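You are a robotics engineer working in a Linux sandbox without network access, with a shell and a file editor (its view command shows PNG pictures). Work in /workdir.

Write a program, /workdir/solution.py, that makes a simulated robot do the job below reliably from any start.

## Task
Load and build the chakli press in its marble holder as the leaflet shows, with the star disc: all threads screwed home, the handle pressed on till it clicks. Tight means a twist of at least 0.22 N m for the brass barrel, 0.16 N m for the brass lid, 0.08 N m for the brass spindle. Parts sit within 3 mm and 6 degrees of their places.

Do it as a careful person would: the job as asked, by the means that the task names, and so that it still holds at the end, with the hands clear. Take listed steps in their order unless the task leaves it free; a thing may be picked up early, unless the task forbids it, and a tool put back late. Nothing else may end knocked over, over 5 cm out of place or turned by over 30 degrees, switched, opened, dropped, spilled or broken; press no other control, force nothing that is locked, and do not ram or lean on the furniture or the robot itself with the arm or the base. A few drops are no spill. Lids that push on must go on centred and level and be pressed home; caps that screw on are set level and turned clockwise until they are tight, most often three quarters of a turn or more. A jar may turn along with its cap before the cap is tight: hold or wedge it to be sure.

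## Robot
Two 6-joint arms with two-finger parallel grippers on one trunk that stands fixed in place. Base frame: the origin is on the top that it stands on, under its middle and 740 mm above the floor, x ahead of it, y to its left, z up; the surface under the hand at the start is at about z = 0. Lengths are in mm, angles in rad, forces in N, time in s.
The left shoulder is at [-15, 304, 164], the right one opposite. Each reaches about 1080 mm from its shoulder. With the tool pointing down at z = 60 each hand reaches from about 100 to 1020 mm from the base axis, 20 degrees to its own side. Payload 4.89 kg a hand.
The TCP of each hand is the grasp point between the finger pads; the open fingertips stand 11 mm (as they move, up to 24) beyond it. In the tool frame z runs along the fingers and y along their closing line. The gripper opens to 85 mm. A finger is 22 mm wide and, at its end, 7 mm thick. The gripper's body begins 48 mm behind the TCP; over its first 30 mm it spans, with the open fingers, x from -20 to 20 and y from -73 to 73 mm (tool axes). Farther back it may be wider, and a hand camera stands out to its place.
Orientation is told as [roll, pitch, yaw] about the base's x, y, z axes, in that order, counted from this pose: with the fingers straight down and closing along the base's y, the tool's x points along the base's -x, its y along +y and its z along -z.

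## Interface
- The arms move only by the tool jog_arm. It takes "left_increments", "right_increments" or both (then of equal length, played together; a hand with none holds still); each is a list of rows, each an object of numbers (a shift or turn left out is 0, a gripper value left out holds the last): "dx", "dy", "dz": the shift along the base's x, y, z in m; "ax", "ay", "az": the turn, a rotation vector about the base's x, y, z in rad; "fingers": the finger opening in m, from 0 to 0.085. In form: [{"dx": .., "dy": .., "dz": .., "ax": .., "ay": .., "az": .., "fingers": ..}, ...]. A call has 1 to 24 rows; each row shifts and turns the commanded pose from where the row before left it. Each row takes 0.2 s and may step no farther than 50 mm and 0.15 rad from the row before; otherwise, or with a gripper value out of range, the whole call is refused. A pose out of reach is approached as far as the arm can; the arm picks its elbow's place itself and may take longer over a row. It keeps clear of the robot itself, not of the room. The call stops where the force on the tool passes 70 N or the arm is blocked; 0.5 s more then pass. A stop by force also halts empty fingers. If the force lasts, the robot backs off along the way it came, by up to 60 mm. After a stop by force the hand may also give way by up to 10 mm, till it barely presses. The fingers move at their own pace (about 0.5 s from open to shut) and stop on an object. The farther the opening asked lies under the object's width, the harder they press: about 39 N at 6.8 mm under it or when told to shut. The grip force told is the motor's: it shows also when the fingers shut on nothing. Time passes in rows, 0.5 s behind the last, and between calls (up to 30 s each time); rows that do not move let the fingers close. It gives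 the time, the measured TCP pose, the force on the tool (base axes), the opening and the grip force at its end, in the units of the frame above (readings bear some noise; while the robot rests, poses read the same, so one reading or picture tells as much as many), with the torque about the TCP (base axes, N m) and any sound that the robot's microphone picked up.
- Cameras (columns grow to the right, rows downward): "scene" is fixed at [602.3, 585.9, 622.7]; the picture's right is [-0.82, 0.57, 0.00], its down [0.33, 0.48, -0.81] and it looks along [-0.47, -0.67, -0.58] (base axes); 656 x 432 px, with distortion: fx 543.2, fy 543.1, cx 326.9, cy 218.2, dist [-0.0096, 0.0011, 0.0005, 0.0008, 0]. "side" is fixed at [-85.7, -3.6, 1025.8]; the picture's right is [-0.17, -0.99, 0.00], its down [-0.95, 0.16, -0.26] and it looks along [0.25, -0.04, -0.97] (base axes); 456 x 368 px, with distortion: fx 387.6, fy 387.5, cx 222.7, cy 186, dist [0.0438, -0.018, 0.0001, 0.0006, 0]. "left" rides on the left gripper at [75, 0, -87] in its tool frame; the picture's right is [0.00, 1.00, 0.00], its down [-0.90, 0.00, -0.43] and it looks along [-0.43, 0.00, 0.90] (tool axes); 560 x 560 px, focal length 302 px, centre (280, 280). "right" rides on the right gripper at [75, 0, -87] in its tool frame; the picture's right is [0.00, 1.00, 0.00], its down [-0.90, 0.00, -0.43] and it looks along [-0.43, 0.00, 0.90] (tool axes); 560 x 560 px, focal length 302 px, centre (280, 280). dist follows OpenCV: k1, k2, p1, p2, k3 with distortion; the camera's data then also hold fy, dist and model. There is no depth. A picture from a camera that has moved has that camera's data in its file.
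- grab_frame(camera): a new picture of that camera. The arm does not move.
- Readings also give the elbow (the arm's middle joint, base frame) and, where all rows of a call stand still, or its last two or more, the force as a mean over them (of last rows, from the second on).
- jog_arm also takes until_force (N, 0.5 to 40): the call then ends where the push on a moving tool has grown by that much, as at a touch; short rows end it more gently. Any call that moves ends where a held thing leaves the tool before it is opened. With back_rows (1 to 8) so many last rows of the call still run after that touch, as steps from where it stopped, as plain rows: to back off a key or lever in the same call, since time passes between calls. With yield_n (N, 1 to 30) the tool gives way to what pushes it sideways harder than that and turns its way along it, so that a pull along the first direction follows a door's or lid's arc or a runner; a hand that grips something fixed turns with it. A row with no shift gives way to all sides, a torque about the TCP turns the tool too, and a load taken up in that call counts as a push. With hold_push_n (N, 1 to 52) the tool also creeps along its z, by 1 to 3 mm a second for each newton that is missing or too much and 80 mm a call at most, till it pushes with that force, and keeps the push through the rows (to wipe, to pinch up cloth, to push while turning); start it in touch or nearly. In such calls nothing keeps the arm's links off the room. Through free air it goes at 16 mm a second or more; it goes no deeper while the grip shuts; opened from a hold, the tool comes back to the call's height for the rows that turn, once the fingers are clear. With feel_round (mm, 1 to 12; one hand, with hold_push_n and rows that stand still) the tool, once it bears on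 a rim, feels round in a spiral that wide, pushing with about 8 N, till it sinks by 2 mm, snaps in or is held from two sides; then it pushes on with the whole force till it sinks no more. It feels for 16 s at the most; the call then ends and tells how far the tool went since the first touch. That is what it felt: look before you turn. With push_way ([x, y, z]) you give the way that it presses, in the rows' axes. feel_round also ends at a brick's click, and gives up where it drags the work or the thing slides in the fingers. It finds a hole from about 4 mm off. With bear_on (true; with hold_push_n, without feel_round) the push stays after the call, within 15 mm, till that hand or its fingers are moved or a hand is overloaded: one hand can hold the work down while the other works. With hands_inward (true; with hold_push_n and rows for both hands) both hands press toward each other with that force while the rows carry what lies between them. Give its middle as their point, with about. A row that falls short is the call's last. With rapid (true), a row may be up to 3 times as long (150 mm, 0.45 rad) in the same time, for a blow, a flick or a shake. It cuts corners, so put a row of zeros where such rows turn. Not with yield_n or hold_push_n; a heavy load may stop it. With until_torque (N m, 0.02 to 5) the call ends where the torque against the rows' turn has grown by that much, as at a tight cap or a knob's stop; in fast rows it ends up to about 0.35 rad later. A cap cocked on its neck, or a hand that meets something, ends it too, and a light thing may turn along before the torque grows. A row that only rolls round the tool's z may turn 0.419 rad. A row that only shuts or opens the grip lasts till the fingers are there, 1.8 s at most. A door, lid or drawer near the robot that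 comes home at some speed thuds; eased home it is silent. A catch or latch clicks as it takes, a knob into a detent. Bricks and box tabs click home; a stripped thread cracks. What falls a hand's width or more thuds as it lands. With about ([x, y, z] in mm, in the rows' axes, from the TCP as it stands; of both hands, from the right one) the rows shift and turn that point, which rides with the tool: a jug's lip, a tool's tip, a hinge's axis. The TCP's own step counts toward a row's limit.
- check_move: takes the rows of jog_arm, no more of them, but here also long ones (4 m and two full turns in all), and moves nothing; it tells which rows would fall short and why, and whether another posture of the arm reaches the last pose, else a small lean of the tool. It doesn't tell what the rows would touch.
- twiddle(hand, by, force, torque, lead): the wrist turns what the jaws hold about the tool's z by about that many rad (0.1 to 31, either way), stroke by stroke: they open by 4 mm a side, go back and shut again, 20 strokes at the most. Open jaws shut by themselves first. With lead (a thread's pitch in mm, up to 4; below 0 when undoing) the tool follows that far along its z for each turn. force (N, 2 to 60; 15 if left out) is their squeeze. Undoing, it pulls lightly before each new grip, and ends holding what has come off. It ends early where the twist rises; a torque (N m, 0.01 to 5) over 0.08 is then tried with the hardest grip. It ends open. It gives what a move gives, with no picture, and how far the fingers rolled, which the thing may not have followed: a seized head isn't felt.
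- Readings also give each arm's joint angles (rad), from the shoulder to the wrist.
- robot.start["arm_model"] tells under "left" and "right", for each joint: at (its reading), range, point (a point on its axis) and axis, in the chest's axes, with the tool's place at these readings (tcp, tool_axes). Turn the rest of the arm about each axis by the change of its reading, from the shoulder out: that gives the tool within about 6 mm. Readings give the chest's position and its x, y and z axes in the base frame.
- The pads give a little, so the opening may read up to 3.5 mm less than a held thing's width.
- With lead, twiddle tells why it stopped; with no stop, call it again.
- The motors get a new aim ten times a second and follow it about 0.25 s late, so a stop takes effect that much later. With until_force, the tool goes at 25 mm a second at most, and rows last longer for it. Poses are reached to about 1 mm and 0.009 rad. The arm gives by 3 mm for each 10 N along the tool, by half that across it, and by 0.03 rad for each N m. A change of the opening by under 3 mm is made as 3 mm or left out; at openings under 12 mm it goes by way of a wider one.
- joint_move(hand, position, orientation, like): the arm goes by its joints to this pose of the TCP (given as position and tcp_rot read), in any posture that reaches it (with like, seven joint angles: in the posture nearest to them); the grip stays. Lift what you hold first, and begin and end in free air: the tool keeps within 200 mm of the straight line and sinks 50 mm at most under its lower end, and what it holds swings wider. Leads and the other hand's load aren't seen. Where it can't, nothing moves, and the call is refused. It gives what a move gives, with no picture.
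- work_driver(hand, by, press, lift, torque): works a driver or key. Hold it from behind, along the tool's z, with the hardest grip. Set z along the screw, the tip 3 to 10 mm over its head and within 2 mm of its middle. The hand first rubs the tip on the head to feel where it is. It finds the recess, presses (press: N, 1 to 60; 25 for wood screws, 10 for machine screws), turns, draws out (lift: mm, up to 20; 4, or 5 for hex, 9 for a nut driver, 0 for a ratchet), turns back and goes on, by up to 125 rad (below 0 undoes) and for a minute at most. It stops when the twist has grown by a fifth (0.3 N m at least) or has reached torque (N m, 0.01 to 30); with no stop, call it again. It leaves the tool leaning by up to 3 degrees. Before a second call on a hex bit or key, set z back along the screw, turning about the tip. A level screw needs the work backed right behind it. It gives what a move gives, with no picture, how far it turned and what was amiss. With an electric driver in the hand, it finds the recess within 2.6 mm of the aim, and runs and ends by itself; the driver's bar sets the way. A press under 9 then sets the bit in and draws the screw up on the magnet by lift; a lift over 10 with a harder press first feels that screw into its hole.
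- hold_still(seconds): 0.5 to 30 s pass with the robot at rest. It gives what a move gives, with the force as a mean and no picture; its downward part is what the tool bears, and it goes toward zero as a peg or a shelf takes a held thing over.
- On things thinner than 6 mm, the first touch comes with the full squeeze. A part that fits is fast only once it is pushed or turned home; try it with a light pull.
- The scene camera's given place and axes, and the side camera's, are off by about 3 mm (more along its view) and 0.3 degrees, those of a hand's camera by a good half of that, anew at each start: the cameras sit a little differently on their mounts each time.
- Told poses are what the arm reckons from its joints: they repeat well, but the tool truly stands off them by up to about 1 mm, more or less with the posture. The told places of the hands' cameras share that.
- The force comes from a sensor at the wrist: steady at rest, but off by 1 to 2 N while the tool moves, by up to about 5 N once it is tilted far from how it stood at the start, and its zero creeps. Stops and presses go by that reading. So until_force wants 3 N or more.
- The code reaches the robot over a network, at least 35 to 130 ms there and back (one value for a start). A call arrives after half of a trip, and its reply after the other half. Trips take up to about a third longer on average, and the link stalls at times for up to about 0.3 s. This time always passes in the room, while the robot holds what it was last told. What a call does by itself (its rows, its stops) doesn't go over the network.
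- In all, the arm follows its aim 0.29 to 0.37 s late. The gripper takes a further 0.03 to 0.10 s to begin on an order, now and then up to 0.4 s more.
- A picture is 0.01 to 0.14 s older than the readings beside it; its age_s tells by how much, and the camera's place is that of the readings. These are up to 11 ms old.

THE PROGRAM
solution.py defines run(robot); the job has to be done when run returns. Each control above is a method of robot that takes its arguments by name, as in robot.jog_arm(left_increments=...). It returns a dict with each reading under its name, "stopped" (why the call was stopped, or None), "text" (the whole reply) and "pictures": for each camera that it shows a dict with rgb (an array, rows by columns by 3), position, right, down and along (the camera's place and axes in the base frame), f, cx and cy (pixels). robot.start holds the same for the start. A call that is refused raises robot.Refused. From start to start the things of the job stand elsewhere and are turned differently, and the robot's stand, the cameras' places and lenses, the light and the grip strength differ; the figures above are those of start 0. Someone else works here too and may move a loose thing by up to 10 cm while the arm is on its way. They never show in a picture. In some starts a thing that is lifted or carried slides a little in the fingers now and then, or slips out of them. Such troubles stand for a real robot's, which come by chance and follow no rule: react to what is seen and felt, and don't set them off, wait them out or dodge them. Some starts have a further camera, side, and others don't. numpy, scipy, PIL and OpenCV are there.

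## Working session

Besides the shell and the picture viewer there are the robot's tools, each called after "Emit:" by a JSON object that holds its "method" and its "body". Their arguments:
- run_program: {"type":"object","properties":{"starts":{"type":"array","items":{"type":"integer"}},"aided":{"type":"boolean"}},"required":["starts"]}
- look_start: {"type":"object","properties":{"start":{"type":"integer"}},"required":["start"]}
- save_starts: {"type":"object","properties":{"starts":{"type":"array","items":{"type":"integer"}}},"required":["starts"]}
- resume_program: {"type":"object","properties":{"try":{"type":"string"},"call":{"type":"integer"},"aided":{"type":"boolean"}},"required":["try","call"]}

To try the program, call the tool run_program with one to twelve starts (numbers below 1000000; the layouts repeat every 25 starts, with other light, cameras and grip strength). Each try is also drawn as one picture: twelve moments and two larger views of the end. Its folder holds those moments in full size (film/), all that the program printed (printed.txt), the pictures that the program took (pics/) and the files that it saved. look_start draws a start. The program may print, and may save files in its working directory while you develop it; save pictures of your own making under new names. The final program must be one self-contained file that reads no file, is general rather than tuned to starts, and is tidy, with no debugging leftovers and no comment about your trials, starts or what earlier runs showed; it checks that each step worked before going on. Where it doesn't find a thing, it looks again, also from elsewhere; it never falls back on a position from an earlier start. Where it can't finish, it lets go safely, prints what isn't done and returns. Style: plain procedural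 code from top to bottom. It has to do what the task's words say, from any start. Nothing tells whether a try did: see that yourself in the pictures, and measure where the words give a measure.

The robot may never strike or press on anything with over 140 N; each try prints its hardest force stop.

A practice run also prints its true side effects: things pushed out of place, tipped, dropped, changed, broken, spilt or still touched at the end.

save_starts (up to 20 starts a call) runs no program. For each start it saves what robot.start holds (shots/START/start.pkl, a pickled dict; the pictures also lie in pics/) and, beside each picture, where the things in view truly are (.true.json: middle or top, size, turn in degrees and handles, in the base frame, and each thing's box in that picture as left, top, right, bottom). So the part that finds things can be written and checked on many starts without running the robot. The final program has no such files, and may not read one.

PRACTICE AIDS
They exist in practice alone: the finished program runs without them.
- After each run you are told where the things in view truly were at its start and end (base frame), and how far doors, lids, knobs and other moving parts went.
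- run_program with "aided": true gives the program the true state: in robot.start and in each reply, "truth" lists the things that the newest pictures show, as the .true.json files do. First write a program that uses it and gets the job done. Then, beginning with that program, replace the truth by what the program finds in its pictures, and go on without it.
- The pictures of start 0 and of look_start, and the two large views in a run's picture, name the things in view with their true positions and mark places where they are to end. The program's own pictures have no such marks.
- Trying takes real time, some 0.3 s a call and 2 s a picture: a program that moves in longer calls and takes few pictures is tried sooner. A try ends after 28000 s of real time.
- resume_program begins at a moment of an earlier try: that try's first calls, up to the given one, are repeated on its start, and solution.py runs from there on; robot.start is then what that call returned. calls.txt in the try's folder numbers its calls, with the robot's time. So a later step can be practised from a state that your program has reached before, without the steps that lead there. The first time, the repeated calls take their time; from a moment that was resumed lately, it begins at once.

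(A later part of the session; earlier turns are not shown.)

Emit:
{"method": "run_program", "body": {"starts": [16,17,8,20], "aided": true}}

```text
start 16: the program ran to its end; ended at 345 s after 309 calls; force stops 0; side effects: press spindle was dropped, not set down; press dough was dropped, not set down; press lid was dropped, not set down; picture: runs/030_start16/film.png
truly, at the start (base frame, mm): marble holder middle [151.0, -13.0, 11.0], turned -72.0 degrees; brass ring middle [181.0, 266.0, 13.0], turned -88.0 degrees; star disc middle [74.0, 221.0, 15.0], turned -88.0 degrees; chilled dough log middle [209.0, -179.0, 32.0], turned -95.0 degrees; brass piston middle [133.0, -172.0, 16.0], turned -95.0 degrees; brass barrel middle [184.0, 179.0, 47.0], turned -88.0 degrees; brass lid middle [122.0, -262.0, 16.0], turned -95.0 degrees; brass spindle middle [202.0, -271.0, 45.0], turned -95.0 degrees; wooden handle middle [51.0, -214.0, 13.0], turned -95.0 degrees; press leaflet middle [433.0, 8.0, 133.0], turned -90.0 degrees
truly, at the end (base frame, mm): marble holder middle [151.0, -13.0, 11.0], turned -72.0 degrees; brass ring middle [181.0, 267.0, 13.0], turned -89.0 degrees; star disc middle [69.0, 220.0, 15.0], turned -90.0 degrees; chilled dough log middle [179.0, -99.0, 28.0], turned -92.0 degrees; brass piston middle [136.0, -151.0, 21.0], turned -102.0 degrees; brass barrel middle [115.0, 188.0, 26.0], turned -174.0 degrees; brass lid middle [131.0, -195.0, 16.0], turned -97.0 degrees; brass spindle middle [171.0, -123.0, 17.0], turned 52.0 degrees; wooden handle middle [50.0, -215.0, 13.0], turned -94.0 degrees; spindle tray middle [130.0, -221.0, 13.0], turned -94.0 degrees; ribbon disc middle [51.0, 165.0, 15.0],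 turned -88.0 degrees; press leaflet middle [433.0, 8.0, 133.0], turned -90.0 degrees
ring lift [[181.0, 265.0, 13.0], -89.0, 0, [4.0, 22.0]]
disc lift [[75.0, 220.0, 15.0], -88.0, 0, [14.0, 16.0]]
barrel 2/5 [[115.0, 188.0, 26.0], -174.0, 90, [-5.0, 58.0]]
dough 3/5 [[172.0, -103.0, 28.0], -96.0, 0, [0.0, 56.0]]
piston 2/5 [[137.0, -148.0, 21.0], -106.0, 19, [2.0, 40.0]]
lid 3/8 [[131.0, -195.0, 16.0], -97.0, 0, [4.0, 28.0]]
spindle 4/8 [[171.0, -123.0, 17.0], 52.0, 98, [-6.0, 40.0]]
handle lift [[50.0, -215.0, 13.0], -94.0, 0, [4.0, 22.0]]

start 17: the program ran to its end; ended at 398 s after 386 calls; force stops 0; side effects: none; picture: runs/030_start17/film.png
truly, at the start (base frame, mm): marble holder middle [169.0, 6.0, 11.0], turned -84.0 degrees; brass ring middle [237.0, 263.0, 13.0], turned -95.0 degrees; star disc middle [124.0, 231.0, 15.0], turned -95.0 degrees; chilled dough log middle [261.0, -200.0, 32.0], turned -96.0 degrees; brass piston middle [184.0, -192.0, 16.0], turned -96.0 degrees; brass barrel middle [229.0, 177.0, 47.0], turned -95.0 degrees; brass lid middle [171.0, -281.0, 16.0], turned -96.0 degrees; brass spindle middle [250.0, -293.0, 45.0], turned -96.0 degrees; wooden handle middle [101.0, -231.0, 13.0], turned -96.0 degrees; press leaflet middle [484.0, 4.0, 133.0], turned -87.0 degrees; spindle tray middle [181.0, -240.0, 13.0], turned -96.0 degrees
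truly, at the end (base frame, mm): marble holder middle [169.0, 6.0, 11.0], turned -84.0 degrees; brass ring middle [238.0, 262.0, 13.0], turned -95.0 degrees; star disc middle [123.0, 230.0, 15.0], turned -98.0 degrees; chilled dough log middle [272.0, -202.0, 32.0], turned -97.0 degrees; brass piston middle [187.0, -191.0, 16.0], turned -103.0 degrees; brass barrel middle [229.0, 176.0, 47.0], turned -96.0 degrees; brass lid middle [181.0, -283.0, 16.0], turned -97.0 degrees; brass spindle middle [234.0, -135.0, 17.0], turned 38.0 degrees; wooden handle middle [114.0, -230.0, 13.0], turned -98.0 degrees; spindle tray middle [189.0, -241.0, 13.0], turned -97.0 degrees; ribbon disc middle [95.0, 178.0, 15.0], turned -95.0 degrees; press leaflet middle [484.0, 4.0, 133.0], turned -87.0 degrees
ring 0/9 [[238.0, 262.0, 13.0], -95.0, 0, [4.0, 22.0]]
disc 0/7 [[123.0, 230.0, 15.0], -98.0, 0, [14.0, 16.0]]
barrel lift [[229.0, 176.0, 47.0], -96.0, 0, [4.0, 89.0]]
dough not taken
piston lift [[187.0, -191.0, 16.0], -103.0, 0, [4.0, 28.0]]
lid not taken
spindle 5/9 [[234.0, -135.0, 17.0], 38.0, 97, [-2.0, 35.0]]
handle lift [[114.0, -230.0, 13.0], -98.0, 0, [4.0, 22.0]]

start 8: the program ran to its end; ended at 325 s after 294 calls; force stops 0; side effects: none; picture: runs/030_start8/film.png
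truly, at the start (base frame, mm): marble holder middle [152.0, -25.0, 11.0], turned -94.0 degrees; brass ring middle [180.0, 269.0, 13.0], turned -90.0 degrees; star disc middle [71.0, 227.0, 15.0], turned -90.0 degrees; chilled dough log middle [188.0, -169.0, 32.0], turned -84.0 degrees; brass piston middle [111.0, -177.0, 16.0], turned -84.0 degrees; brass barrel middle [180.0, 182.0, 47.0], turned -90.0 degrees; brass lid middle [117.0, -267.0, 16.0], turned -84.0 degrees; brass spindle middle [197.0, -262.0, 45.0], turned -84.0 degrees; wooden handle middle [38.0, -232.0, 13.0], turned -84.0 degrees; press leaflet middle [402.0, 3.0, 133.0], turned -96.0 degrees; spindle tray middle [118.0, -224.0, 13.0], turned -84.0 degrees
truly, at the end (base frame, mm): marble holder middle [152.0, -25.0, 11.0], turned -94.0 degrees; brass ring middle [153.0, 22.0, 31.0], turned -90.0 degrees; star disc middle [95.0, 120.0, 9.0], turned -94.0 degrees; chilled dough log middle [275.0, -98.0, 19.0], turned -179.0 degrees; brass piston middle [115.0, -167.0, 16.0], turned -75.0 degrees; brass barrel middle [178.0, 218.0, 26.0], turned -2.0 degrees; brass lid middle [117.0, -267.0, 16.0], turned -76.0 degrees; brass spindle middle [197.0, -262.0, 45.0], turned -76.0 degrees; wooden handle middle [37.0, -230.0, 13.0], turned -84.0 degrees; spindle tray middle [118.0, -224.0, 13.0], turned -84.0 degrees; ribbon disc middle [46.0, 172.0, 15.0], turned -90.0 degrees; press leaflet middle [402.0, 3.0, 133.0], turned -96.0 degrees; disc tray middle [118.0, 227.0, 7.0], turned -90.0 degrees
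ring 9/10 [[153.0, 22.0, 31.0], -90.0, 0, [22.0, 40.0]]
disc 4/8 [[95.0, 120.0, 9.0], -94.0, 22, [0.0, 19.0]]
barrel 2/6 [[178.0, 218.0, 26.0], -2.0, 90, [0.0, 53.0]]
dough 2/4 [[275.0, -98.0, 19.0], -179.0, 90, [-4.0, 42.0]]
piston 1/4 [[115.0, -167.0, 16.0], -75.0, 0, [4.0, 28.0]]
lid 0/7 [[117.0, -267.0, 16.0], -76.0, 0, [4.0, 28.0]]
spindle lift [[197.0, -262.0, 45.0], -76.0, 0, [4.0, 86.0]]
handle lift [[37.0, -230.0, 13.0], -84.0, 0, [4.0, 22.0]]

start 20: the program ran to its end; ended at 382 s after 342 calls; force stops 0; side effects: none; picture: runs/030_start20/film.png
truly, at the start (base frame, mm): marble holder middle [172.0, 21.0, 11.0], turned -109.0 degrees; brass ring middle [225.0, 263.0, 13.0], turned -90.0 degrees; star disc middle [116.0, 220.0, 15.0], turned -90.0 degrees; chilled dough log middle [267.0, -184.0, 32.0], turned -89.0 degrees; brass piston middle [190.0, -185.0, 16.0], turned -89.0 degrees; brass barrel middle [225.0, 176.0, 47.0], turned -90.0 degrees; brass lid middle [188.0, -275.0, 16.0], turned -89.0 degrees; brass spindle middle [268.0, -277.0, 45.0], turned -89.0 degrees; wooden handle middle [112.0, -234.0, 13.0], turned -89.0 degrees; press leaflet middle [474.0, 1.0, 133.0], turned -84.0 degrees; spindle tray middle [192.0, -233.0, 13.0], turned -89.0 degrees
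truly, at the end (base frame, mm): marble holder middle [172.0, 21.0, 11.0], turned -109.0 degrees; brass ring middle [215.0, 230.0, 13.0], turned -90.0 degrees; star disc middle [132.0, 199.0, 11.0], turned -96.0 degrees; chilled dough log middle [273.0, -186.0, 32.0], turned -89.0 degrees; brass piston middle [180.0, -116.0, 12.0], turned -90.0 degrees; brass barrel middle [183.0, 57.0, 65.0], turned -90.0 degrees; brass lid middle [185.0, -178.0, 16.0], turned -89.0 degrees; brass spindle middle [272.0, -280.0, 45.0], turned -91.0 degrees; wooden handle middle [127.0, -198.0, 13.0], turned -90.0 degrees; spindle tray middle [196.0, -236.0, 13.0], turned -90.0 degrees; ribbon disc middle [91.0, 165.0, 15.0], turned -90.0 degrees; press leaflet middle [474.0, 1.0, 133.0], turned -84.0 degrees
ring 2/7 [[215.0, 230.0, 13.0], -90.0, 0, [4.0, 22.0]]
disc 1/6 [[132.0, 199.0, 11.0], -96.0, 16, [1.0, 20.0]]
barrel 5/6 [[183.0, 58.0, 65.0], -90.0, 0, [22.0, 107.0]]
dough not taken
piston 5/6 [[180.0, -116.0, 12.0], -90.0, 0, [0.0, 24.0]]
lid 4/9 [[185.0, -179.0, 16.0], -89.0, 0, [4.0, 28.0]]
spindle lift [[272.0, -280.0, 45.0], -91.0, 0, [4.0, 86.0]]
handle 2/7 [[127.0, -198.0, 13.0], -90.0, 0, [4.0, 22.0]]
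```

```bash
cd /workdir && ls && wc -l src/*.py && cat build.sh mk.sh lg.sh && cat src/a_head.py src/b_move.py
```

```text
body.py
build.sh
dv.py
e1.py
e2.py
e3.py
e4.py
ed.py
elb.py
fix.pkl
lg.sh
lib0.py
ls_truth.py
mk.sh
mont.py
pics
runs
shots
solution.py
src
src_bak1
start0
t1.py
t2.py
t3.py
t4.py
t5.py
t6.py
t7.py
t8.py
tb.py
v
vds.py
vis0.py
   58 src/a_head.py
  148 src/b_move.py
  162 src/c_see.py
  395 src/d_job.py
   86 src/z_dev.py
  849 total
#!/bin/bash
cd /workdir/src
if [ "$1" = final ]; then cat a_head.py b_move.py c_see.py d_job.py > ../solution.py; else cat a_head.py b_move.py c_see.py d_job.py z_dev.py > ../solution.py; fi
python3 -m pyflakes ../solution.py 2>/dev/null; python3 -c "import ast;ast.parse(open('../solution.py').read())"
#!/bin/bash
# build a test program: library + dev helpers + given body
cd /workdir/src; cat a_head.py b_move.py c_see.py d_job.py z_dev.py /workdir/$1 > ../solution.py
#!/bin/bash
# brief of a run's logs
for d in /workdir/runs/$1_start*; do echo "--- $(basename $d): $(grep -E 'tightened' $d/log.txt | awk '{printf $6" "}') $(tail -1 $d/printed.txt | cut -c1-70) $(tail -1 $d/log.txt) feel:$(grep -c 'jog 2 {}' $d/log.txt)"; grep -E "MOVED|FAILED|thud|crack|left the tool|follow_slide False|set_in False|take \w+ None|aim \(None|calibrate False|Traceback|Error|PRESS|NOTE" $d/log.txt | sed -E 's/ r\[[^]]*\] F\[[^]]*\] T\[[^]]*\]//; s/the commanded.*//; s/array//g; s/ +/ /g' | cut -c1-170 | head -${2:-8}; done
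"""Loads and builds the chakli press in its marble holder.

Each part is found with a hand camera by fitting its outline, taken from above, set in place under a force guard
and then checked by touch. Lengths are in mm, angles in rad, forces in N and twists in N m.
"""
import cv2
import numpy as np
from scipy.ndimage import gaussian_filter1d, map_coordinates
from scipy.optimize import least_squares
from scipy.spatial.transform import Rotation


def drum(*circles, corners=48):
    """Corners of a convex upright body, given by its circles as (radius, height)."""
    a = np.arange(corners) * 2 * np.pi / corners
    return np.vstack([np.column_stack([r * np.cos(a), r * np.sin(a), np.full(corners, z)]) for r, z in circles])


def handle_arm(way):
    """Corners of one wooden arm of the handle."""
    return drum((6.4, 10), (9.0, 46), (5, 50), corners=16)[:, [2, 0, 1]] * [way, 1, 1] + [0, 0, 9]


# shape: convex bodies, measured from the middle of the foot. crest: radius and height of the circle seen from above.
# foot: height where it waits. period: turn after which it looks the same. grip: height of the TCP over the foot.
# gape, squeeze, width: finger openings before, asked for and in the grip.
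# rim, seat, home: height of the foot where it would catch on an edge, where it is let down to, and where it ends.
PARTS = {
    "holder": dict(shape=[drum((70.4, 0), (70.4, 22), corners=120)], crest=(70, 22), foot=0, edge=("pale", 0.012)),
    "socket": dict(shape=[drum((31.5, 22), corners=6)], edge=("dark", 0.03)),
    "ring": dict(shape=[drum((31.1, 0), (31.1, 18), corners=6)], crest=(29, 18), foot=4, period=np.pi / 3,
                 height=18, grip=30, gape=68, squeeze=0, width=54, rim=22, seat=14, home=14),
    "disc": dict(shape=[drum((22.2, 0), (22.2, 2))], crest=(22, 2), foot=14,
                 height=2, grip=18.5, gape=58, squeeze=38, width=44, rim=32, seat=36, home=17),
    "barrel": dict(shape=[drum((21.7, 0), (22.3, 85))], crest=(22.3, 85), foot=4,
                   height=85, grip=76, gape=62, squeeze=0, width=44.5, rim=32, seat=25, home=19,
                   pitch=2.0, tight=0.22, twist=0.36),
    "dough": dict(shape=[drum((18, 0), (19.3, 53), (17, 56))], crest=(19.3, 53), foot=4,
                  height=56, grip=64, gape=56, squeeze=35.5, width=35.5, rim=104, seat=63.5, home=19),
    "piston": dict(shape=[drum((19.2, 0), (19.2, 10)), drum((7.3, 10), (7.3, 24))], crest=(19.3, 10), foot=4,
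                   height=24, grip=38, gape=36, squeeze=0, width=16, rim=104, seat=91, home=75),
    "lid": dict(shape=[drum((25.8, 0), (25.8, 12)), drum((9.5, 12), (9.5, 24))], crest=(26, 12), foot=4,
                height=24, grip=23, gape=67, squeeze=0, width=53, rim=104, seat=100, home=94,
                pitch=2.0, tight=0.16, twist=0.29),
    "spindle": dict(shape=[drum((5.7, 0), (5.7, 59)), drum((12.3, 59), (12.3, 70.5)), drum((4, 70.5), (4, 82))],
                    crest=(12.5, 70.5), foot=4,
                    height=82, grip=76, gape=44, squeeze=0, width=25.5, rim=118, seat=114, home=104,
                    pitch=2.5, tight=0.08, twist=0.17),
    "handle": dict(shape=[drum((10.8, 0), (10.8, 18)), handle_arm(1), handle_arm(-1)], crest=(11, 18), foot=4,
                   period=np.pi, height=18, grip=28, gape=38, squeeze=0, width=22, rim=186, seat=175, home=174),
}
SIDE = {"right": 1, "left": -1}     # each hand works across, at the tray on this side of the holder
LENS = np.array([-75.0, 0.0, 87.0])  # the hand camera's place, in the axes of a hand that points down
UP = np.array([0.0, 0.0, 1.0])

now = {}                            # the newest readings and what has been measured so far


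# ---------------------------------------------------------------- moving

def about_z(angle):
    return Rotation.from_rotvec(UP * angle).as_matrix()


def wrap(angle, period):
    return (angle + period / 2) % period - period / 2


def tcp(hand):
    return np.array(now["read"][hand + "_position"], float)


def hand_axes(hand):
    """x away from the hand camera, y along the fingers' closing line, z up the fingers."""
    return Rotation.from_euler("xyz", now["read"][hand + "_tcp_rot"]).as_matrix()


def wrist_yaw(hand):
    """The tool's yaw, counted on past a half turn as the wrist is wound."""
    joints = now["read"][hand + "_joint angles"]
    wound = SIDE[hand] * (joints[0] - joints[6])
    return wound + wrap(now["read"][hand + "_tcp_rot"][2] - wound, 2 * np.pi)


def opening(hand):
    return now["read"][hand + "_width"]


def holds(hand, name):
    return abs(opening(hand) - PARTS[name]["width"]) < 3 and now["read"][hand + "_grip_force"] > 0.35


def push(hand):
    return now["read"][hand + "_ft_force"][2]


def twist(hand):
    return now["read"][hand + "_wrist_torque"][2]


def tip_length(width):
    """How far the fingertips stand beyond the TCP at this opening."""
    return np.interp(width, [0, 14, 26, 39, 44, 54, 70, 85], [24, 24.2, 23.7, 22.5, 21.8, 20.1, 15.8, 11])


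def jog(robot, hand, rows, **options):
    """Plays any number of rows. Returns why they were stopped, or None."""
    for first in range(0, len(rows), 24):
        now["read"] = robot.jog_arm(**{hand + "_increments": rows[first:first + 24]}, **options)
        if now["read"]["stopped"]:
            break
    return now["read"]["stopped"]


def set_fingers(robot, hand, width):
    jog(robot, hand, [{"fingers": min(width, 85) / 1000}])


def rows_to(hand, goal, yaw, tilt=(0, 0), pace=45.0):
    """Rows that start and end softly. The tilt is the hand's roll and pitch."""
    start = np.r_[now["read"][hand + "_tcp_rot"][:2], wrist_yaw(hand)]
    shift, swing = np.asarray(goal) - tcp(hand), np.r_[tilt, yaw] - start
    count = int(np.pi / 2 * max(np.linalg.norm(shift) / pace, np.linalg.norm(swing) / 0.14)) + 1
    done = (1 - np.cos(np.linspace(0, np.pi, count + 1)))[:, None] / 2
    turned = Rotation.from_euler("xyz", start + done * swing)
    steps = np.hstack([np.diff(done, axis=0) * shift / 1000, (turned[1:] * turned[:-1].inv()).as_rotvec()])
    return [dict(zip(("dx", "dy", "dz", "ax", "ay", "az"), map(float, step))) for step in steps]


def move(robot, hand, goal, yaw, tilt=(0, 0), pace=45.0):
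    """Goes to a pose in free air. True once the hand is there."""
    for _ in range(3):
        if jog(robot, hand, rows_to(hand, goal, yaw, tilt, pace)):
            return False
        if np.linalg.norm(tcp(hand) - goal) < 2.5:
            return abs(wrist_yaw(hand) - yaw) < 0.04
    return False


def trim(robot, hand, miss):
    """Takes out a small miss in x and y, in whole steps of the arm's finest move."""
    x, y = np.rint(np.asarray(miss[:2]) / 1.25) * 0.0012
    if x or y:
        jog(robot, hand, [{"dx": x, "dy": y}])


def rise(robot, hand, height):
    """Goes straight up to at least this height."""
    for _ in range(3):
        gap = height - tcp(hand)[2]
        if gap > 3:
            count = int(gap / 25) + 2
            jog(robot, hand, [{"dz": gap / count / 1000}] * count)


def safe_height():
    """The height from which the fingers and their load clear everything on the table."""
    return max(now["top"], 90) + 45 if now["carry"] is None else now["carry"]


def travel(robot, hand, goal, yaw):
    """Goes to a pose by way of the safe height."""
    rise(robot, hand, safe_height())
    if goal[2] < safe_height() - 5 and not move(robot, hand, [goal[0], goal[1], safe_height()], yaw):
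        return False
    return move(robot, hand, goal, yaw)


def roll_to(robot, hand, yaw):
    turn = yaw - wrist_yaw(hand)
    count = int(abs(turn) / 0.4) + 1
    jog(robot, hand, [{"az": turn / count}] * count)


def sink(robot, hand, height, force=4.0, step=1.0):
    """Goes straight down to this height. True if something is touched on the way."""
    free = push(hand)
    for _ in range(12):
        drop = min(tcp(hand)[2] - height, 24 * step)
        if drop < 0.5:
            break
        count = int(np.ceil(drop / step))
        if jog(robot, hand, [{"dz": -drop / count / 1000}] * count, until_force=force) or push(hand) - free > force:
            return True
    return False


def in_reach(robot, hand, places, yaw):
    """Whether the hand can go through these places, turning to this yaw on the way to the first."""
    shifts = np.diff([tcp(hand)] + list(places), axis=0) / 1000
    rows = [dict(zip(("dx", "dy", "dz"), map(float, shift))) for shift in shifts]
    rows[0]["az"] = float(yaw - wrist_yaw(hand))
    return "every row is in reach" in robot.check_move(**{hand + "_increments": rows})["text"]


def bring_camera_over(robot, hand, spot, height):
    """Brings the hand camera as nearly straight over a spot as the arm allows."""
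    yaw = SIDE[hand] * np.pi / 2
    rise(robot, hand, safe_height())
    for share in (1, 0.65, 0.3, 0, -0.5):
        goal = np.r_[spot[:2] - share * (about_z(yaw) @ LENS)[:2], height]
        if in_reach(robot, hand, [goal + 25 * UP, goal], yaw):
            return travel(robot, hand, goal, yaw)
    return False
```

```bash
cd /workdir && cat src/c_see.py
```

```text
# ---------------------------------------------------------------- seeing

def camera(picture, fix):
    """A picture's camera, shifted and turned on its mount by the six numbers of fix."""
    axes = Rotation.from_matrix(np.column_stack([picture["right"], picture["down"], picture["along"]])).as_matrix()
    return dict(eye=np.array(picture["position"]) + axes @ fix[:3], axes=axes @ Rotation.from_rotvec(fix[3:]).as_matrix(),
                focal=picture["f"], middle=np.array([picture["cx"], picture["cy"]]) - 0.5)


def look(robot, hand):
    """A picture of the hand camera, as three shades: warm (brass, dough, wood), pale (marble on green) and dark."""
    picture = robot.grab_frame(camera=hand)["pictures"][hand]
    red, green, blue = cv2.split(cv2.GaussianBlur(np.asarray(picture["rgb"], np.float32), (0, 0), 0.6))
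    return dict(camera(picture, now["fix"][hand]), picture=picture, tcp=tcp(hand), hand=hand_axes(hand),
                opening=opening(hand), warm=(red - blue) / (red + blue + 30), pale=(red - green) / (red + green + 30),
                dark=-np.log(red + green + blue + 30))


def project(view, points):
    seen = (points - view["eye"]) @ view["axes"]
    return seen[..., :2] / np.maximum(seen[..., 2:], 1) * view["focal"] + view["middle"]


def shade_at(view, shade, pixels):
    return map_coordinates(view[shade], [pixels[..., 1], pixels[..., 0]], order=1, mode="nearest")


def in_sight(view, points):
    """Which points lie in the picture and not behind the gripper."""
    pixels = project(view, points)
    x, y, z = np.moveaxis((points - view["tcp"]) @ view["hand"] - LENS, -1, 0)
    ahead, aside, below = np.maximum([x, abs(y), -z], 1e-6)
    enters = np.maximum((-LENS[0] - 12) / ahead, (view["opening"] / 2 + 0.5) / aside)
    leaves = np.minimum((-LENS[0] + 20) / ahead, (LENS[2] + tip_length(view["opening"]) + 1) / below)
    framed = (pixels > 4).all(-1) & (pixels < view["middle"] * [1.98, 1.74]).all(-1)
    return framed & (enters > np.minimum(leaves, 1))


def outline(view, shape, place, turn, cover=()):
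    """Points of a shape that lie on its outline in a view, and the outward directions there in the picture."""
    bodies = [body @ turn.T + place for body in shape] + list(cover)
    sides, points, normals = [], [], []
    for body in bodies:
        pixels = project(view, body)
        order = cv2.convexHull(pixels.astype(np.float32), returnPoints=False)[:, 0]
        along = pixels[np.roll(order, -1)] - pixels[order]
        length = np.linalg.norm(along, axis=1) + 1e-9
        normal = along[:, ::-1] * [1, -1] / length[:, None]
        sides.append((normal, (normal * pixels[order]).sum(1)))
        passed = np.r_[0, np.cumsum(length)]
        marks = np.linspace(0, passed[-1], int(min(passed[-1] / 2, 400)) + 3)[1:-1]
        side = np.searchsorted(passed, marks) - 1
        share = ((marks - passed[side]) / length[side])[:, None]
        points.append(body[order][side] * (1 - share) + body[np.roll(order, -1)][side] * share)
        normals.append(normal[side])
    owner = np.concatenate([np.full(len(some), k) for k, some in enumerate(points)])
    points, normals = np.vstack(points), np.vstack(normals)
    pixels = project(view, points)
    keep = (owner < len(shape)) & in_sight(view, points)
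    for k, (normal, offset) in enumerate(sides):
        keep &= (owner == k) | ((pixels @ normal.T - offset).max(1) > 1.5)
    return points[keep], normals[keep]


def edges(view, name, place, turn, reach, cover=()):
    """For each outline point: the point, its direction, how many pixels out the picture's edge lies, and if one does."""
    points, normals = outline(view, PARTS[name]["shape"], place, turn, cover)
    shade, least = PARTS[name].get("edge", ("warm", 0.035))
    steps = np.arange(-reach - 2, reach + 2.1, 0.5)
    profile = shade_at(view, shade, project(view, points)[:, None] + steps[:, None] * normals[:, None])
    fall = -2 * gaussian_filter1d(profile, 1.5, axis=1, order=1, mode="nearest")
    row = np.arange(len(points))
    best = 2 + np.argmax((fall * np.exp(-0.5 * (steps / reach) ** 2))[:, 2:-2], axis=1)
    best += np.argmax([fall[row, best - 1], fall[row, best], fall[row, best + 1]], axis=0) - 1
    before, peak, after = fall[row, best - 1], fall[row, best], fall[row, best + 1]
    out = steps[best] + 0.5 * np.clip(0.5 * (before - after) / np.minimum(before - 2 * peak + after, -1e-9), -1, 1)
    return points, normals, out, peak > least


def fit(views, name, place, turn, slack, frame=np.eye(3), cover=(), reaches=(7, 4, 2, 2)):
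    """Shifts and turns a part along the axes of frame, as freely as the six numbers of slack allow, till its outline
    meets the edges in the views, which may lie a little out or in all round.
    Returns its place, its turn and the share of the outline that is met."""
    stiffness = (np.r_[slack, 0.15] + 1e-9) ** -2
    moved, share = np.zeros(7), 0.0
    for reach in reaches:
        slopes, outs, total = [], [], 0
        for view in views:
            points, normals, out, found = edges(view, name, place, turn, reach, cover)
            if found.sum() < 12:
                return place, turn, 0.0
            points, normals = points[found], normals[found]
            ways = [np.broadcast_to(axis, points.shape) for axis in frame.T]
            ways += [np.cross(axis, points - place) for axis in frame.T]
            pixels = project(view, points)
            slope = [((project(view, points + way / 1000) - pixels) * normals).sum(1) * 1000 for way in ways]
            slopes.append(np.column_stack(slope + [np.ones(len(points))]))
            outs.append(out[found] - moved[6])
            total += max(len(found), 40)
        slope, out, step = np.vstack(slopes), np.concatenate(outs), np.zeros(7)
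        for _ in range(6):
            weight = 1 / (1 + ((out - slope @ step) * 3 / reach) ** 2)
            step = np.linalg.solve(slope.T * weight @ slope + np.diag(stiffness), slope.T * weight @ out - moved * stiffness)
        moved += step
        place, turn = place + frame @ step[:3], Rotation.from_rotvec(frame @ step[3:6]).as_matrix() @ turn
        share = (abs(out - slope @ step + moved[6] - np.clip(moved[6], -0.7, 0.7)) < 1.2).sum() / total
    return place, turn, share


def likely_places(view, name, foot, count):
    """The places in the work area where the view shows most of a circle like the part's crest."""
    radius, height = PARTS[name]["crest"]
    shade, least = ("pale", 0.035) if name == "holder" else ("warm", 0.12)
    x, y = np.meshgrid(np.arange(-140, 440, 2.0), np.arange(-460, 460, 2.0), indexing="ij")
    plane = np.dstack([x, y, np.full(x.shape, foot + height)])
    flat = np.where(in_sight(view, plane), shade_at(view, shade, project(view, plane)), np.nan)
    votes = np.zeros(x.shape)
    for angle in np.arange(40) * np.pi / 20:
        inner, outer = (np.roll(flat, np.rint(-r / 2 * np.array([np.cos(angle), np.sin(angle)])).astype(int), (0, 1))
                        for r in (radius - 4, radius + 4.5))
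        votes += inner - outer > least
    votes = cv2.GaussianBlur(votes, (0, 0), 1.0)
    places = []
    while len(places) < count and votes.max() > 10:
        best = np.unravel_index(np.argmax(votes), votes.shape)
        places.append(np.array([x[best], y[best], foot]))
        votes[np.hypot(x - x[best], y - y[best]) < 14] = 0
    return places


def has_star(view, place):
    """Whether the disc at this place has a wide hole in its middle and none farther out."""
    def metal(radii):
        return shade_at(view, "warm", project(view, drum(*[(r, 2) for r in radii], corners=72) + place))
    brass, outer = np.median(metal([18, 19])), metal(range(11, 18))
    return (metal([1, 2, 3]) < 0.7 * brass).mean() > 0.75 and np.percentile(outer, 1.5) > 0.75 * brass


def sightings(view, name, cover=()):
    """Where a part may stand in a view, as (share of the outline met, place, turn), best first."""
    part, found = PARTS[name], []
    yaws = np.arange(0, part.get("period", 0.1), 0.4)
    for spot in likely_places(view, name, part["foot"], 6):
        for yaw in yaws:
            slack = [20, 20, 8, 0, 0, 1 if "period" in part else 0]
            place, turn, share = fit([view], name, spot, about_z(yaw), slack, cover=cover)
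            if share > 0.55 and (name != "disc" or has_star(view, place)):
                found.append((share, place, turn))
    return sorted(found, key=lambda sighting: -sighting[0])


def yaw_of(turn):
    return np.arctan2(turn[1, 0], turn[0, 0])


def socket_yaw(view, middle):
    """The direction of a corner of the holder's socket, which is darker than the marble round it."""
    fits = [fit([view], "socket", middle, about_z(yaw), [0.3, 0.3, 0, 0, 0, 0.3], reaches=(5, 3, 2, 2))
            for yaw in np.arange(8) * np.pi / 24]
    return yaw_of(max(fits, key=lambda found: found[2])[1])
```

```bash
cd /workdir && cat src/d_job.py
```

```text
# ---------------------------------------------------------------- finding

def stack_cover(middle):
    """A body that hides whatever is built into the holder so far."""
    return [drum((33, 22), (28, now["top"])) + [middle[0], middle[1], 0]]


def find_holder(robot, hand, cover=lambda: []):
    """Ends with the camera straight over the holder. Returns that view, or None."""
    height = safe_height()
    wider = [(np.array([x, y * SIDE[hand]]), max(height, 260)) for x, y in ((175, 0), (220, -60), (175, 80))]
    for spot, look_from in [(now["holder"], height)] + wider:
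        for _ in range(4):
            bring_camera_over(robot, hand, spot, look_from)
            view = look(robot, hand)
            seen = sightings(view, "holder", cover())
            if not seen:
                break
            now["holder"] = seen[0][1] * [1, 1, 0]
            if look_from == height and np.linalg.norm(now["holder"][:2] - spot[:2]) < 6:
                return view
            spot, look_from = now["holder"], height
    return None


def calibrate(robot, hand):
    """Finds how the hand camera really sits on its mount, from views of the holder all round."""
    for _ in range(3):
        views = [find_holder(robot, hand)]
        if views[0] is None:
            return False
        middle = now["holder"]
        for yaw, back in ((3.1, 30), (0.0, 30), (-1.5, 0)):
            yaw *= SIDE[hand]
            travel(robot, hand, middle + about_z(yaw) @ [back, 0, safe_height()], yaw)
            views.append(look(robot, hand))
        guess = np.r_[now["fix"][hand], middle[:2], 0]
        for reach in (8, 4, 2):
            marks = []
            for view in views:
                view.update(camera(view["picture"], guess[:6]))
                middle = np.r_[guess[6:8], 0]
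                points, normals, out, found = edges(view, "holder", middle, np.eye(3), reach, stack_cover(middle))
                keep = found & (points[:, 2] > 21.9)
                pixels = project(view, points) + out[:, None] * normals
                marks.append((view["picture"], points[keep] - middle, pixels[keep], normals[keep]))

            def misses(x):
                return [((project(camera(picture, x[:6]), points + np.r_[x[6:8], 0]) - pixels) * normals).sum(1) + x[8]
                        for picture, points, pixels, normals in marks]

            scale = np.array([2, 2, 4, 0.003, 0.003, 0.003, 100, 100, 0.3])
            start = np.r_[np.zeros(6), guess[6:8], 0]
            guess = least_squares(lambda x: np.concatenate(misses(x) + [(x - start) / scale]), guess,
                                  loss="cauchy", f_scale=reach / 4, x_scale=np.minimum(scale, 2)).x
        if all(len(miss) > 50 and np.median(abs(miss)) < 0.7 for miss in misses(guess)):
            now["fix"][hand], now["holder"] = guess[:6], np.r_[guess[6:8], 0]
            return True
    return False


def close_views(robot, hand, spot):
    """Two views of a spot from close by, or None."""
    if not bring_camera_over(robot, hand, spot, safe_height() if near_press(spot) else 135):
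        return None
    first = look(robot, hand)
    move(robot, hand, tcp(hand) - [0, 60 * SIDE[hand], 0], wrist_yaw(hand))
    return [first, look(robot, hand)]


def near_press(spot):
    return np.linalg.norm((spot - now["holder"])[:2]) < 170


def find_part(robot, hand, name):
    """Looks over the tray, then closely at what may be the part. Returns its place and turn, or None."""
    part = PARTS[name]
    for x, y, height in ((160, 190, 240), (170, 20, 300), (170, 220, 330), (130, 100, 300), (220, 130, 280)):
        bring_camera_over(robot, hand, np.array([x, y * SIDE[hand]]), max(height, safe_height()))
        tried = []
        for _, spot, _ in sightings(look(robot, hand), name):
            if len(tried) < 3 and all(np.linalg.norm((spot - other)[:2]) > 15 for other in tried):
                tried.append(spot)
                views = close_views(robot, hand, spot)
                for _, place, turn in sightings(views[0], name)[:3] if views else []:
                    slack = [5, 5, 15, 0, 0, 0.1 if "period" in part else 0]
                    place, turn, share = fit(views, name, place, turn, slack, reaches=(10, 7, 4, 2, 2))
                    if share > 0.6:
                        place[2] = part["foot"] if abs(place[2] - part["foot"]) < 2 else place[2]
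                        return fit(views[:1], name, place, turn, [3, 3, 0] + slack[3:], reaches=(3, 2))[:2]
    return None


# ---------------------------------------------------------------- taking and carrying

def held_place(hand, hold):
    """The place and turn of a part that the hand has in this hold."""
    return tcp(hand) + hand_axes(hand) @ hold["foot"], hand_axes(hand) @ hold["turn"]


def seen_sag(view, hand, name, hold, tries):
    """How far below the given hold a view shows the part; None if it doesn't show it there."""
    place, turn = held_place(hand, hold)
    fits = [fit([view], name, place - sag * UP, turn, [0, 0.7, 3, 0, 0, 0.02], about_z(wrist_yaw(hand)), reaches=(4, 3, 2))
            for sag in tries]
    seen, _, share = max(fits, key=lambda found: found[2])
    return place[2] - seen[2] if share > 0.25 else None


def grip_yaws(hand, name, turn):
    """Yaws that the part can be taken with, best first."""
    usual = SIDE[hand] * np.pi / 2
    if name == "ring":
        return [usual + wrap(yaw_of(turn) - usual, np.pi / 3) + SIDE[hand] * k * np.pi / 3 for k in (0, 1, -1)]
    if name == "handle":
        return [usual + wrap(yaw_of(turn) - usual, np.pi) + SIDE[hand] * off for off in (0, 0.12, 0.24, np.pi, -np.pi)]
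    return [usual + SIDE[hand] * off for off in (0, 0.3, -0.3, 0.7, 1.1, -0.7)]


def shut_on(robot, hand, name):
    """Grips a part; the dough with no more squeeze than it needs."""
    part = PARTS[name]
    set_fingers(robot, hand, part["squeeze"])
    for less in (0.5, 1.0) if name == "dough" else ():
        if now["read"][hand + "_grip_force"] < 0.8:
            set_fingers(robot, hand, part["squeeze"] + 7)
            set_fingers(robot, hand, part["squeeze"] - less)
    return holds(hand, name)


def take(robot, hand, name):
    """Finds a part and grips it. Returns how it sits in the hand, or None."""
    part = PARTS[name]
    for _ in range(5):
        rise(robot, hand, safe_height())
        set_fingers(robot, hand, part["gape"])
        found = find_part(robot, hand, name)
        if found is None:
            return None
        place, turn = found
        grip = place + part["grip"] * UP
        above = place + (part["height"] + tip_length(part["gape"]) + 10) * UP
        high = np.r_[place[:2], tcp(hand)[2]]
        yaw = next((yaw for yaw in grip_yaws(hand, name, turn) if in_reach(robot, hand, [high, above, grip], yaw)), None)
        if yaw is None or not travel(robot, hand, above, yaw):
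            continue
        again, _, share = fit([look(robot, hand)], name, place, turn, [3, 3, 0, 0, 0, 0.03])
        if share < 0.4 or np.linalg.norm(again - place) > 5:
            continue
        trim(robot, hand, above - tcp(hand))
        if sink(robot, hand, grip[2], force=6, step=3):
            continue
        if shut_on(robot, hand, name):
            hold = dict(foot=(place - tcp(hand)) @ hand_axes(hand) * [1, 0, 1], source=(tcp(hand), yaw),
                        turn=about_z(0.0 if name == "ring" else yaw_of(turn) - wrist_yaw(hand)))
            hold["bias"] = seen_sag(look(robot, hand), hand, name, hold, [0])
            if hold["bias"] is not None:
                return hold
        set_fingers(robot, hand, part["gape"])
    return None


def follow_slide(view, hand, name, hold):
    """Brings the hold up to date if the part has slid in the fingers. False if it is gone."""
    sag = seen_sag(view, hand, name, hold, range(-6, 13, 3)) if holds(hand, name) else None
    if sag is not None and not -3 < sag - hold["bias"] < 1.5:
        hold["foot"] = hold["foot"] - (sag - hold["bias"]) * UP
    return sag is not None


def bring_foot(robot, hand, hold, goal, yaw):
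    """Brings the held part upright to a place in free air."""
    x, y, z = hold["turn"][:, 2]
    tilt = [np.arctan2(y, z), -np.arcsin(x)]
    if not move(robot, hand, goal - Rotation.from_euler("xyz", tilt + [yaw]).apply(hold["foot"]), yaw, tilt, pace=30):
        return False
    trim(robot, hand, goal - held_place(hand, hold)[0])
    return True


def put_back(robot, hand, name, hold):
    """Sets a part down where it was taken from and lets go."""
    place, yaw = hold["source"]
    travel(robot, hand, place + 30 * UP, yaw)
    trim(robot, hand, place - tcp(hand))
    sink(robot, hand, place[2] - 2)
    set_fingers(robot, hand, PARTS[name]["gape"])


# ---------------------------------------------------------------- building

def aim(robot, hand, name, view):
    """The axis that the part goes onto, measured on the top part of the press, and the yaw to bring the hand to."""
    usual = SIDE[hand] * np.pi / 2
    if name == "ring":
        now["socket"] = socket_yaw(view, now["holder"])
        return now["holder"][:2], usual + wrap(now["socket"] - usual, np.pi / 3)
    base = {"disc": "ring", "barrel": "ring", "spindle": "lid", "handle": "lid"}.get(name, "barrel")
    start = now["holder"] + PARTS[base]["home"] * UP
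    yaws = now["socket"] + np.arange(3) * np.pi / 9 if base == "ring" else [0.0]
    slack = [2, 2, 0, 0, 0, 0.3 if base == "ring" else 0]
    place, turn, share = max((fit([view], base, start, about_z(yaw), slack, reaches=(4, 2, 2)) for yaw in yaws),
                             key=lambda found: found[2])
    if share < 0.4 or np.linalg.norm(place - start) > 3:
        return None, usual
    if base == "ring":
        now["socket"] = yaw_of(turn)
    return place[:2], usual


def set_in(robot, hand, name, hold, axis, yaw):
    """Lets the held part down into its place, feeling for the way in where it catches on the rim."""
    part = PARTS[name]
    hang, tips = -hold["foot"][2], tip_length(opening(hand))
    lowest = part["seat"] - 2.5 + hang
    if name in ("ring", "disc", "dough", "piston"):
        lowest = max(lowest, now["top"] + tips + 1)
    enough = lowest + 3 if name in ("disc", "dough", "piston") else part["seat"] + 1.5 + hang
    bring_foot(robot, hand, hold, np.r_[axis, part["rim"] + 4 + max(tips - hang, 0)], yaw)
    sink(robot, hand, lowest, force=3.5)
    if tcp(hand)[2] > enough and name not in ("disc", "dough"):
        jog(robot, hand, [{}] * 2, hold_push_n=8, feel_round=3)
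    return tcp(hand)[2] < enough + 1


def carry_in(robot, hand, name, hold):
    """Carries the held part to the holder and sets it in. True if it is in, False if not, None if it was lost."""
    part = PARTS[name]
    for _ in range(4):
        now["carry"] = max(max(now["top"], 30 if name == "barrel" else 90) + 20 - hold["foot"][2], 135)
        view = find_holder(robot, hand, lambda: [body @ held_place(hand, hold)[1].T + held_place(hand, hold)[0]
                                                 for body in part["shape"]])
        if view is None:
            return False
        if not follow_slide(view, hand, name, hold):
            return None
        axis, yaw = aim(robot, hand, name, view)
        if axis is None:
            continue
        if name == "handle":
            yaw += wrap(now["socket"] - yaw_of(hold["turn"]) - yaw, np.pi / 3)
        if not bring_foot(robot, hand, hold, np.r_[axis, max(now["top"] + 20, tcp(hand)[2] + hold["foot"][2])], yaw):
            continue
        again, _, share = fit([look(robot, hand)], "holder", now["holder"], np.eye(3), [3, 3, 0, 0, 0, 0])
        if share < 0.3 or np.linalg.norm(again - now["holder"]) > 2.5:
            continue
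        if set_in(robot, hand, name, hold, axis, yaw) and holds(hand, name):
            now["axis"] = axis
            return True
    return False


def regrip(robot, hand, name, foot, yaw):
    """Lets go, turns the hand back and grips the part again on its axis. Returns the twist read with free fingers."""
    part = PARTS[name]
    set_fingers(robot, hand, part["width"] + 10)
    if np.hypot(*hand_axes(hand)[:2, 2]) > 0.02:
        move(robot, hand, np.r_[now["axis"], foot + part["grip"]], wrist_yaw(hand))
    roll_to(robot, hand, yaw)
    move(robot, hand, np.r_[now["axis"], foot + part["grip"]], yaw)
    trim(robot, hand, now["axis"] - tcp(hand)[:2])
    jog(robot, hand, [{}] * 3)
    free = twist(hand)
    set_fingers(robot, hand, 0)
    return free


def screw_home(robot, hand, name, hold):
    """Turns the part clockwise stroke by stroke till it stops, then tightens it. Returns the twist reached."""
    part = PARTS[name]
    wound, unwound = (3.7, -1.7) if hand == "right" else (1.5, -3.9)
    thread = (part["seat"] - part["home"]) / part["pitch"] * 2 * np.pi
    turned, reached = 0.0, 0.0
    while turned < thread + 4 * np.pi:
        foot = max(part["seat"] - turned / (2 * np.pi) * part["pitch"], part["home"])
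        options = dict(hold_push_n=4, until_torque=0.08)
        if turned == 0:
            options["about"] = [float(v) for v in (held_place(hand, hold)[0] - tcp(hand)) * [1, 1, 0]]
        else:
            regrip(robot, hand, name, foot, wound)
        if not holds(hand, name):
            break
        before = wrist_yaw(hand)
        rate = 0.25 if 0 < turned < thread - 7 else 0.14
        stopped = jog(robot, hand, [{"az": -rate}] * int((before - unwound) / rate), **options)
        turned += max(before - wrist_yaw(hand), 0.3)
        if not stopped:
            continue
        free = regrip(robot, hand, name, foot, wound - 2.1)
        before, step = wrist_yaw(hand), 0.02
        while before - wrist_yaw(hand) < 0.6 and reached < part["twist"]:
            jog(robot, hand, [{"az": -step}, {}, {}, {}], hold_push_n=8 if name != "spindle" else 5, bear_on=True)
            gain, reached = twist(hand) - free - reached, twist(hand) - free
            step = float(np.clip((part["twist"] + 0.02 - reached) * step / max(gain, 0.01), 0.015, min(2 * step, 0.06)))
        turned += before - wrist_yaw(hand)
        if reached >= 1.3 * part["tight"]:
            break
    return reached


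def feel_top(robot, hand, expected, width=0, lowest=None):
    """Touches down on the press with the fingertips. Returns the height where they stopped."""
    rise(robot, hand, max(now["top"], expected) + 40)
    set_fingers(robot, hand, width)
    tips = tip_length(width)
    move(robot, hand, np.r_[now["axis"], max(now["top"], expected + 10) + tips + 4], SIDE[hand] * np.pi / 2)
    sink(robot, hand, (expected - 3 if lowest is None else lowest) + tips, force=3.5)
    return tcp(hand)[2] - tips


def press_handle(robot, hand):
    """Presses on the handle's hub with shut fingers till it clicks."""
    feel_top(robot, hand, PARTS["handle"]["seat"] + PARTS["handle"]["height"])
    for _ in range(14):
        jog(robot, hand, [{"dz": -0.0015}])
        if now["read"].get("heard"):
            return True
        if push(hand) > 45:
            break
    return False


def fit_part(robot, hand, name):
    """Does one step of the leaflet. Returns what is amiss, or None."""
    part = PARTS[name]
    for _ in range(4):
        hold = take(robot, hand, name)
        if hold is None:
            return "it could not be found or gripped"
        placed = carry_in(robot, hand, name, hold)
        if placed is False:
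            put_back(robot, hand, name, hold)
        now["carry"] = None
        if placed is not None:
            break
    else:
        return "it kept slipping out of the fingers"
    if not placed:
        return "it would not go into its place"
    reached = screw_home(robot, hand, name, hold) if "pitch" in part else None
    set_fingers(robot, hand, part["gape"] - 3)
    top = part["home"] + part["height"]
    now["top"] = max(now["top"], top)
    if reached is not None:
        print(f"{name}: tightened with {reached:.2f} N m")
        if reached < part["tight"]:
            return "it did not get tight"
    if name == "handle" and not press_handle(robot, hand):
        return "it did not click"
    if name != "dough":
        felt = feel_top(robot, hand, top, {"ring": 44, "barrel": 36}.get(name, 0), top + 1.5 if name == "piston" else None)
        print(f"{name}: top felt at {felt:.1f} mm, should be {top:.0f}")
        if abs(felt - top) > 2.8:
            return "it is not at its height"
    rise(robot, hand, safe_height())
    return None


def hand_over(robot, hand):
    """Parks the other arm out of the way and brings this one in, with the right elbow clear of the wall."""
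    if hand == "right":
        rise(robot, "left", 400)
        rise(robot, "right", 350)
        route = [("left", [300, 200, 560], 0.0), ("left", [79, 137, 660], -1.01), ("right", [400, -300, 350], 0.0),
                 ("right", [370, -50, 350], 0.8), ("right", [175, 75, 260], 1.57)]
    else:
        route = [("right", [200, 75, 260], 1.57), ("right", [370, -50, 350], 1.0), ("right", [330, -250, 480], 1.0),
                 ("left", [260, 150, 450], -1.0), ("right", [220, -150, 660], 1.0), ("right", [79, -137, 660], 1.01),
                 ("left", [175, -75, 260], -1.57)]
    return all(move(robot, arm, goal, yaw) for arm, goal, yaw in route)


def run(robot):
    now.update(read=robot.start, fix={hand: np.zeros(6) for hand in SIDE}, holder=np.array([175.0, 0.0, 0.0]),
               top=22, carry=None)
    steps = [("right", name) for name in ("ring", "disc", "barrel")]
    steps += [("left", name) for name in ("dough", "piston", "lid", "spindle", "handle")]
    working, amiss = None, None
    while steps and amiss is None:
        hand, name = steps[0]
        if hand != working and not hand_over(robot, hand):
            amiss = "the arm could not get to the work"
        elif hand != working and not calibrate(robot, hand):
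            amiss = "the holder was not found"
        else:
            amiss = fit_part(robot, hand, name)
        working = hand
        if amiss is None:
            steps.pop(0)
    rise(robot, working, safe_height() + (0 if steps else 60))
    set_fingers(robot, working, 85)
    if steps:
        print(f"Stopped at the {steps[0][1]}: {amiss}. Not done: {', '.join(name for _, name in steps)}.")
    else:
        print("The press is loaded and built.")
```

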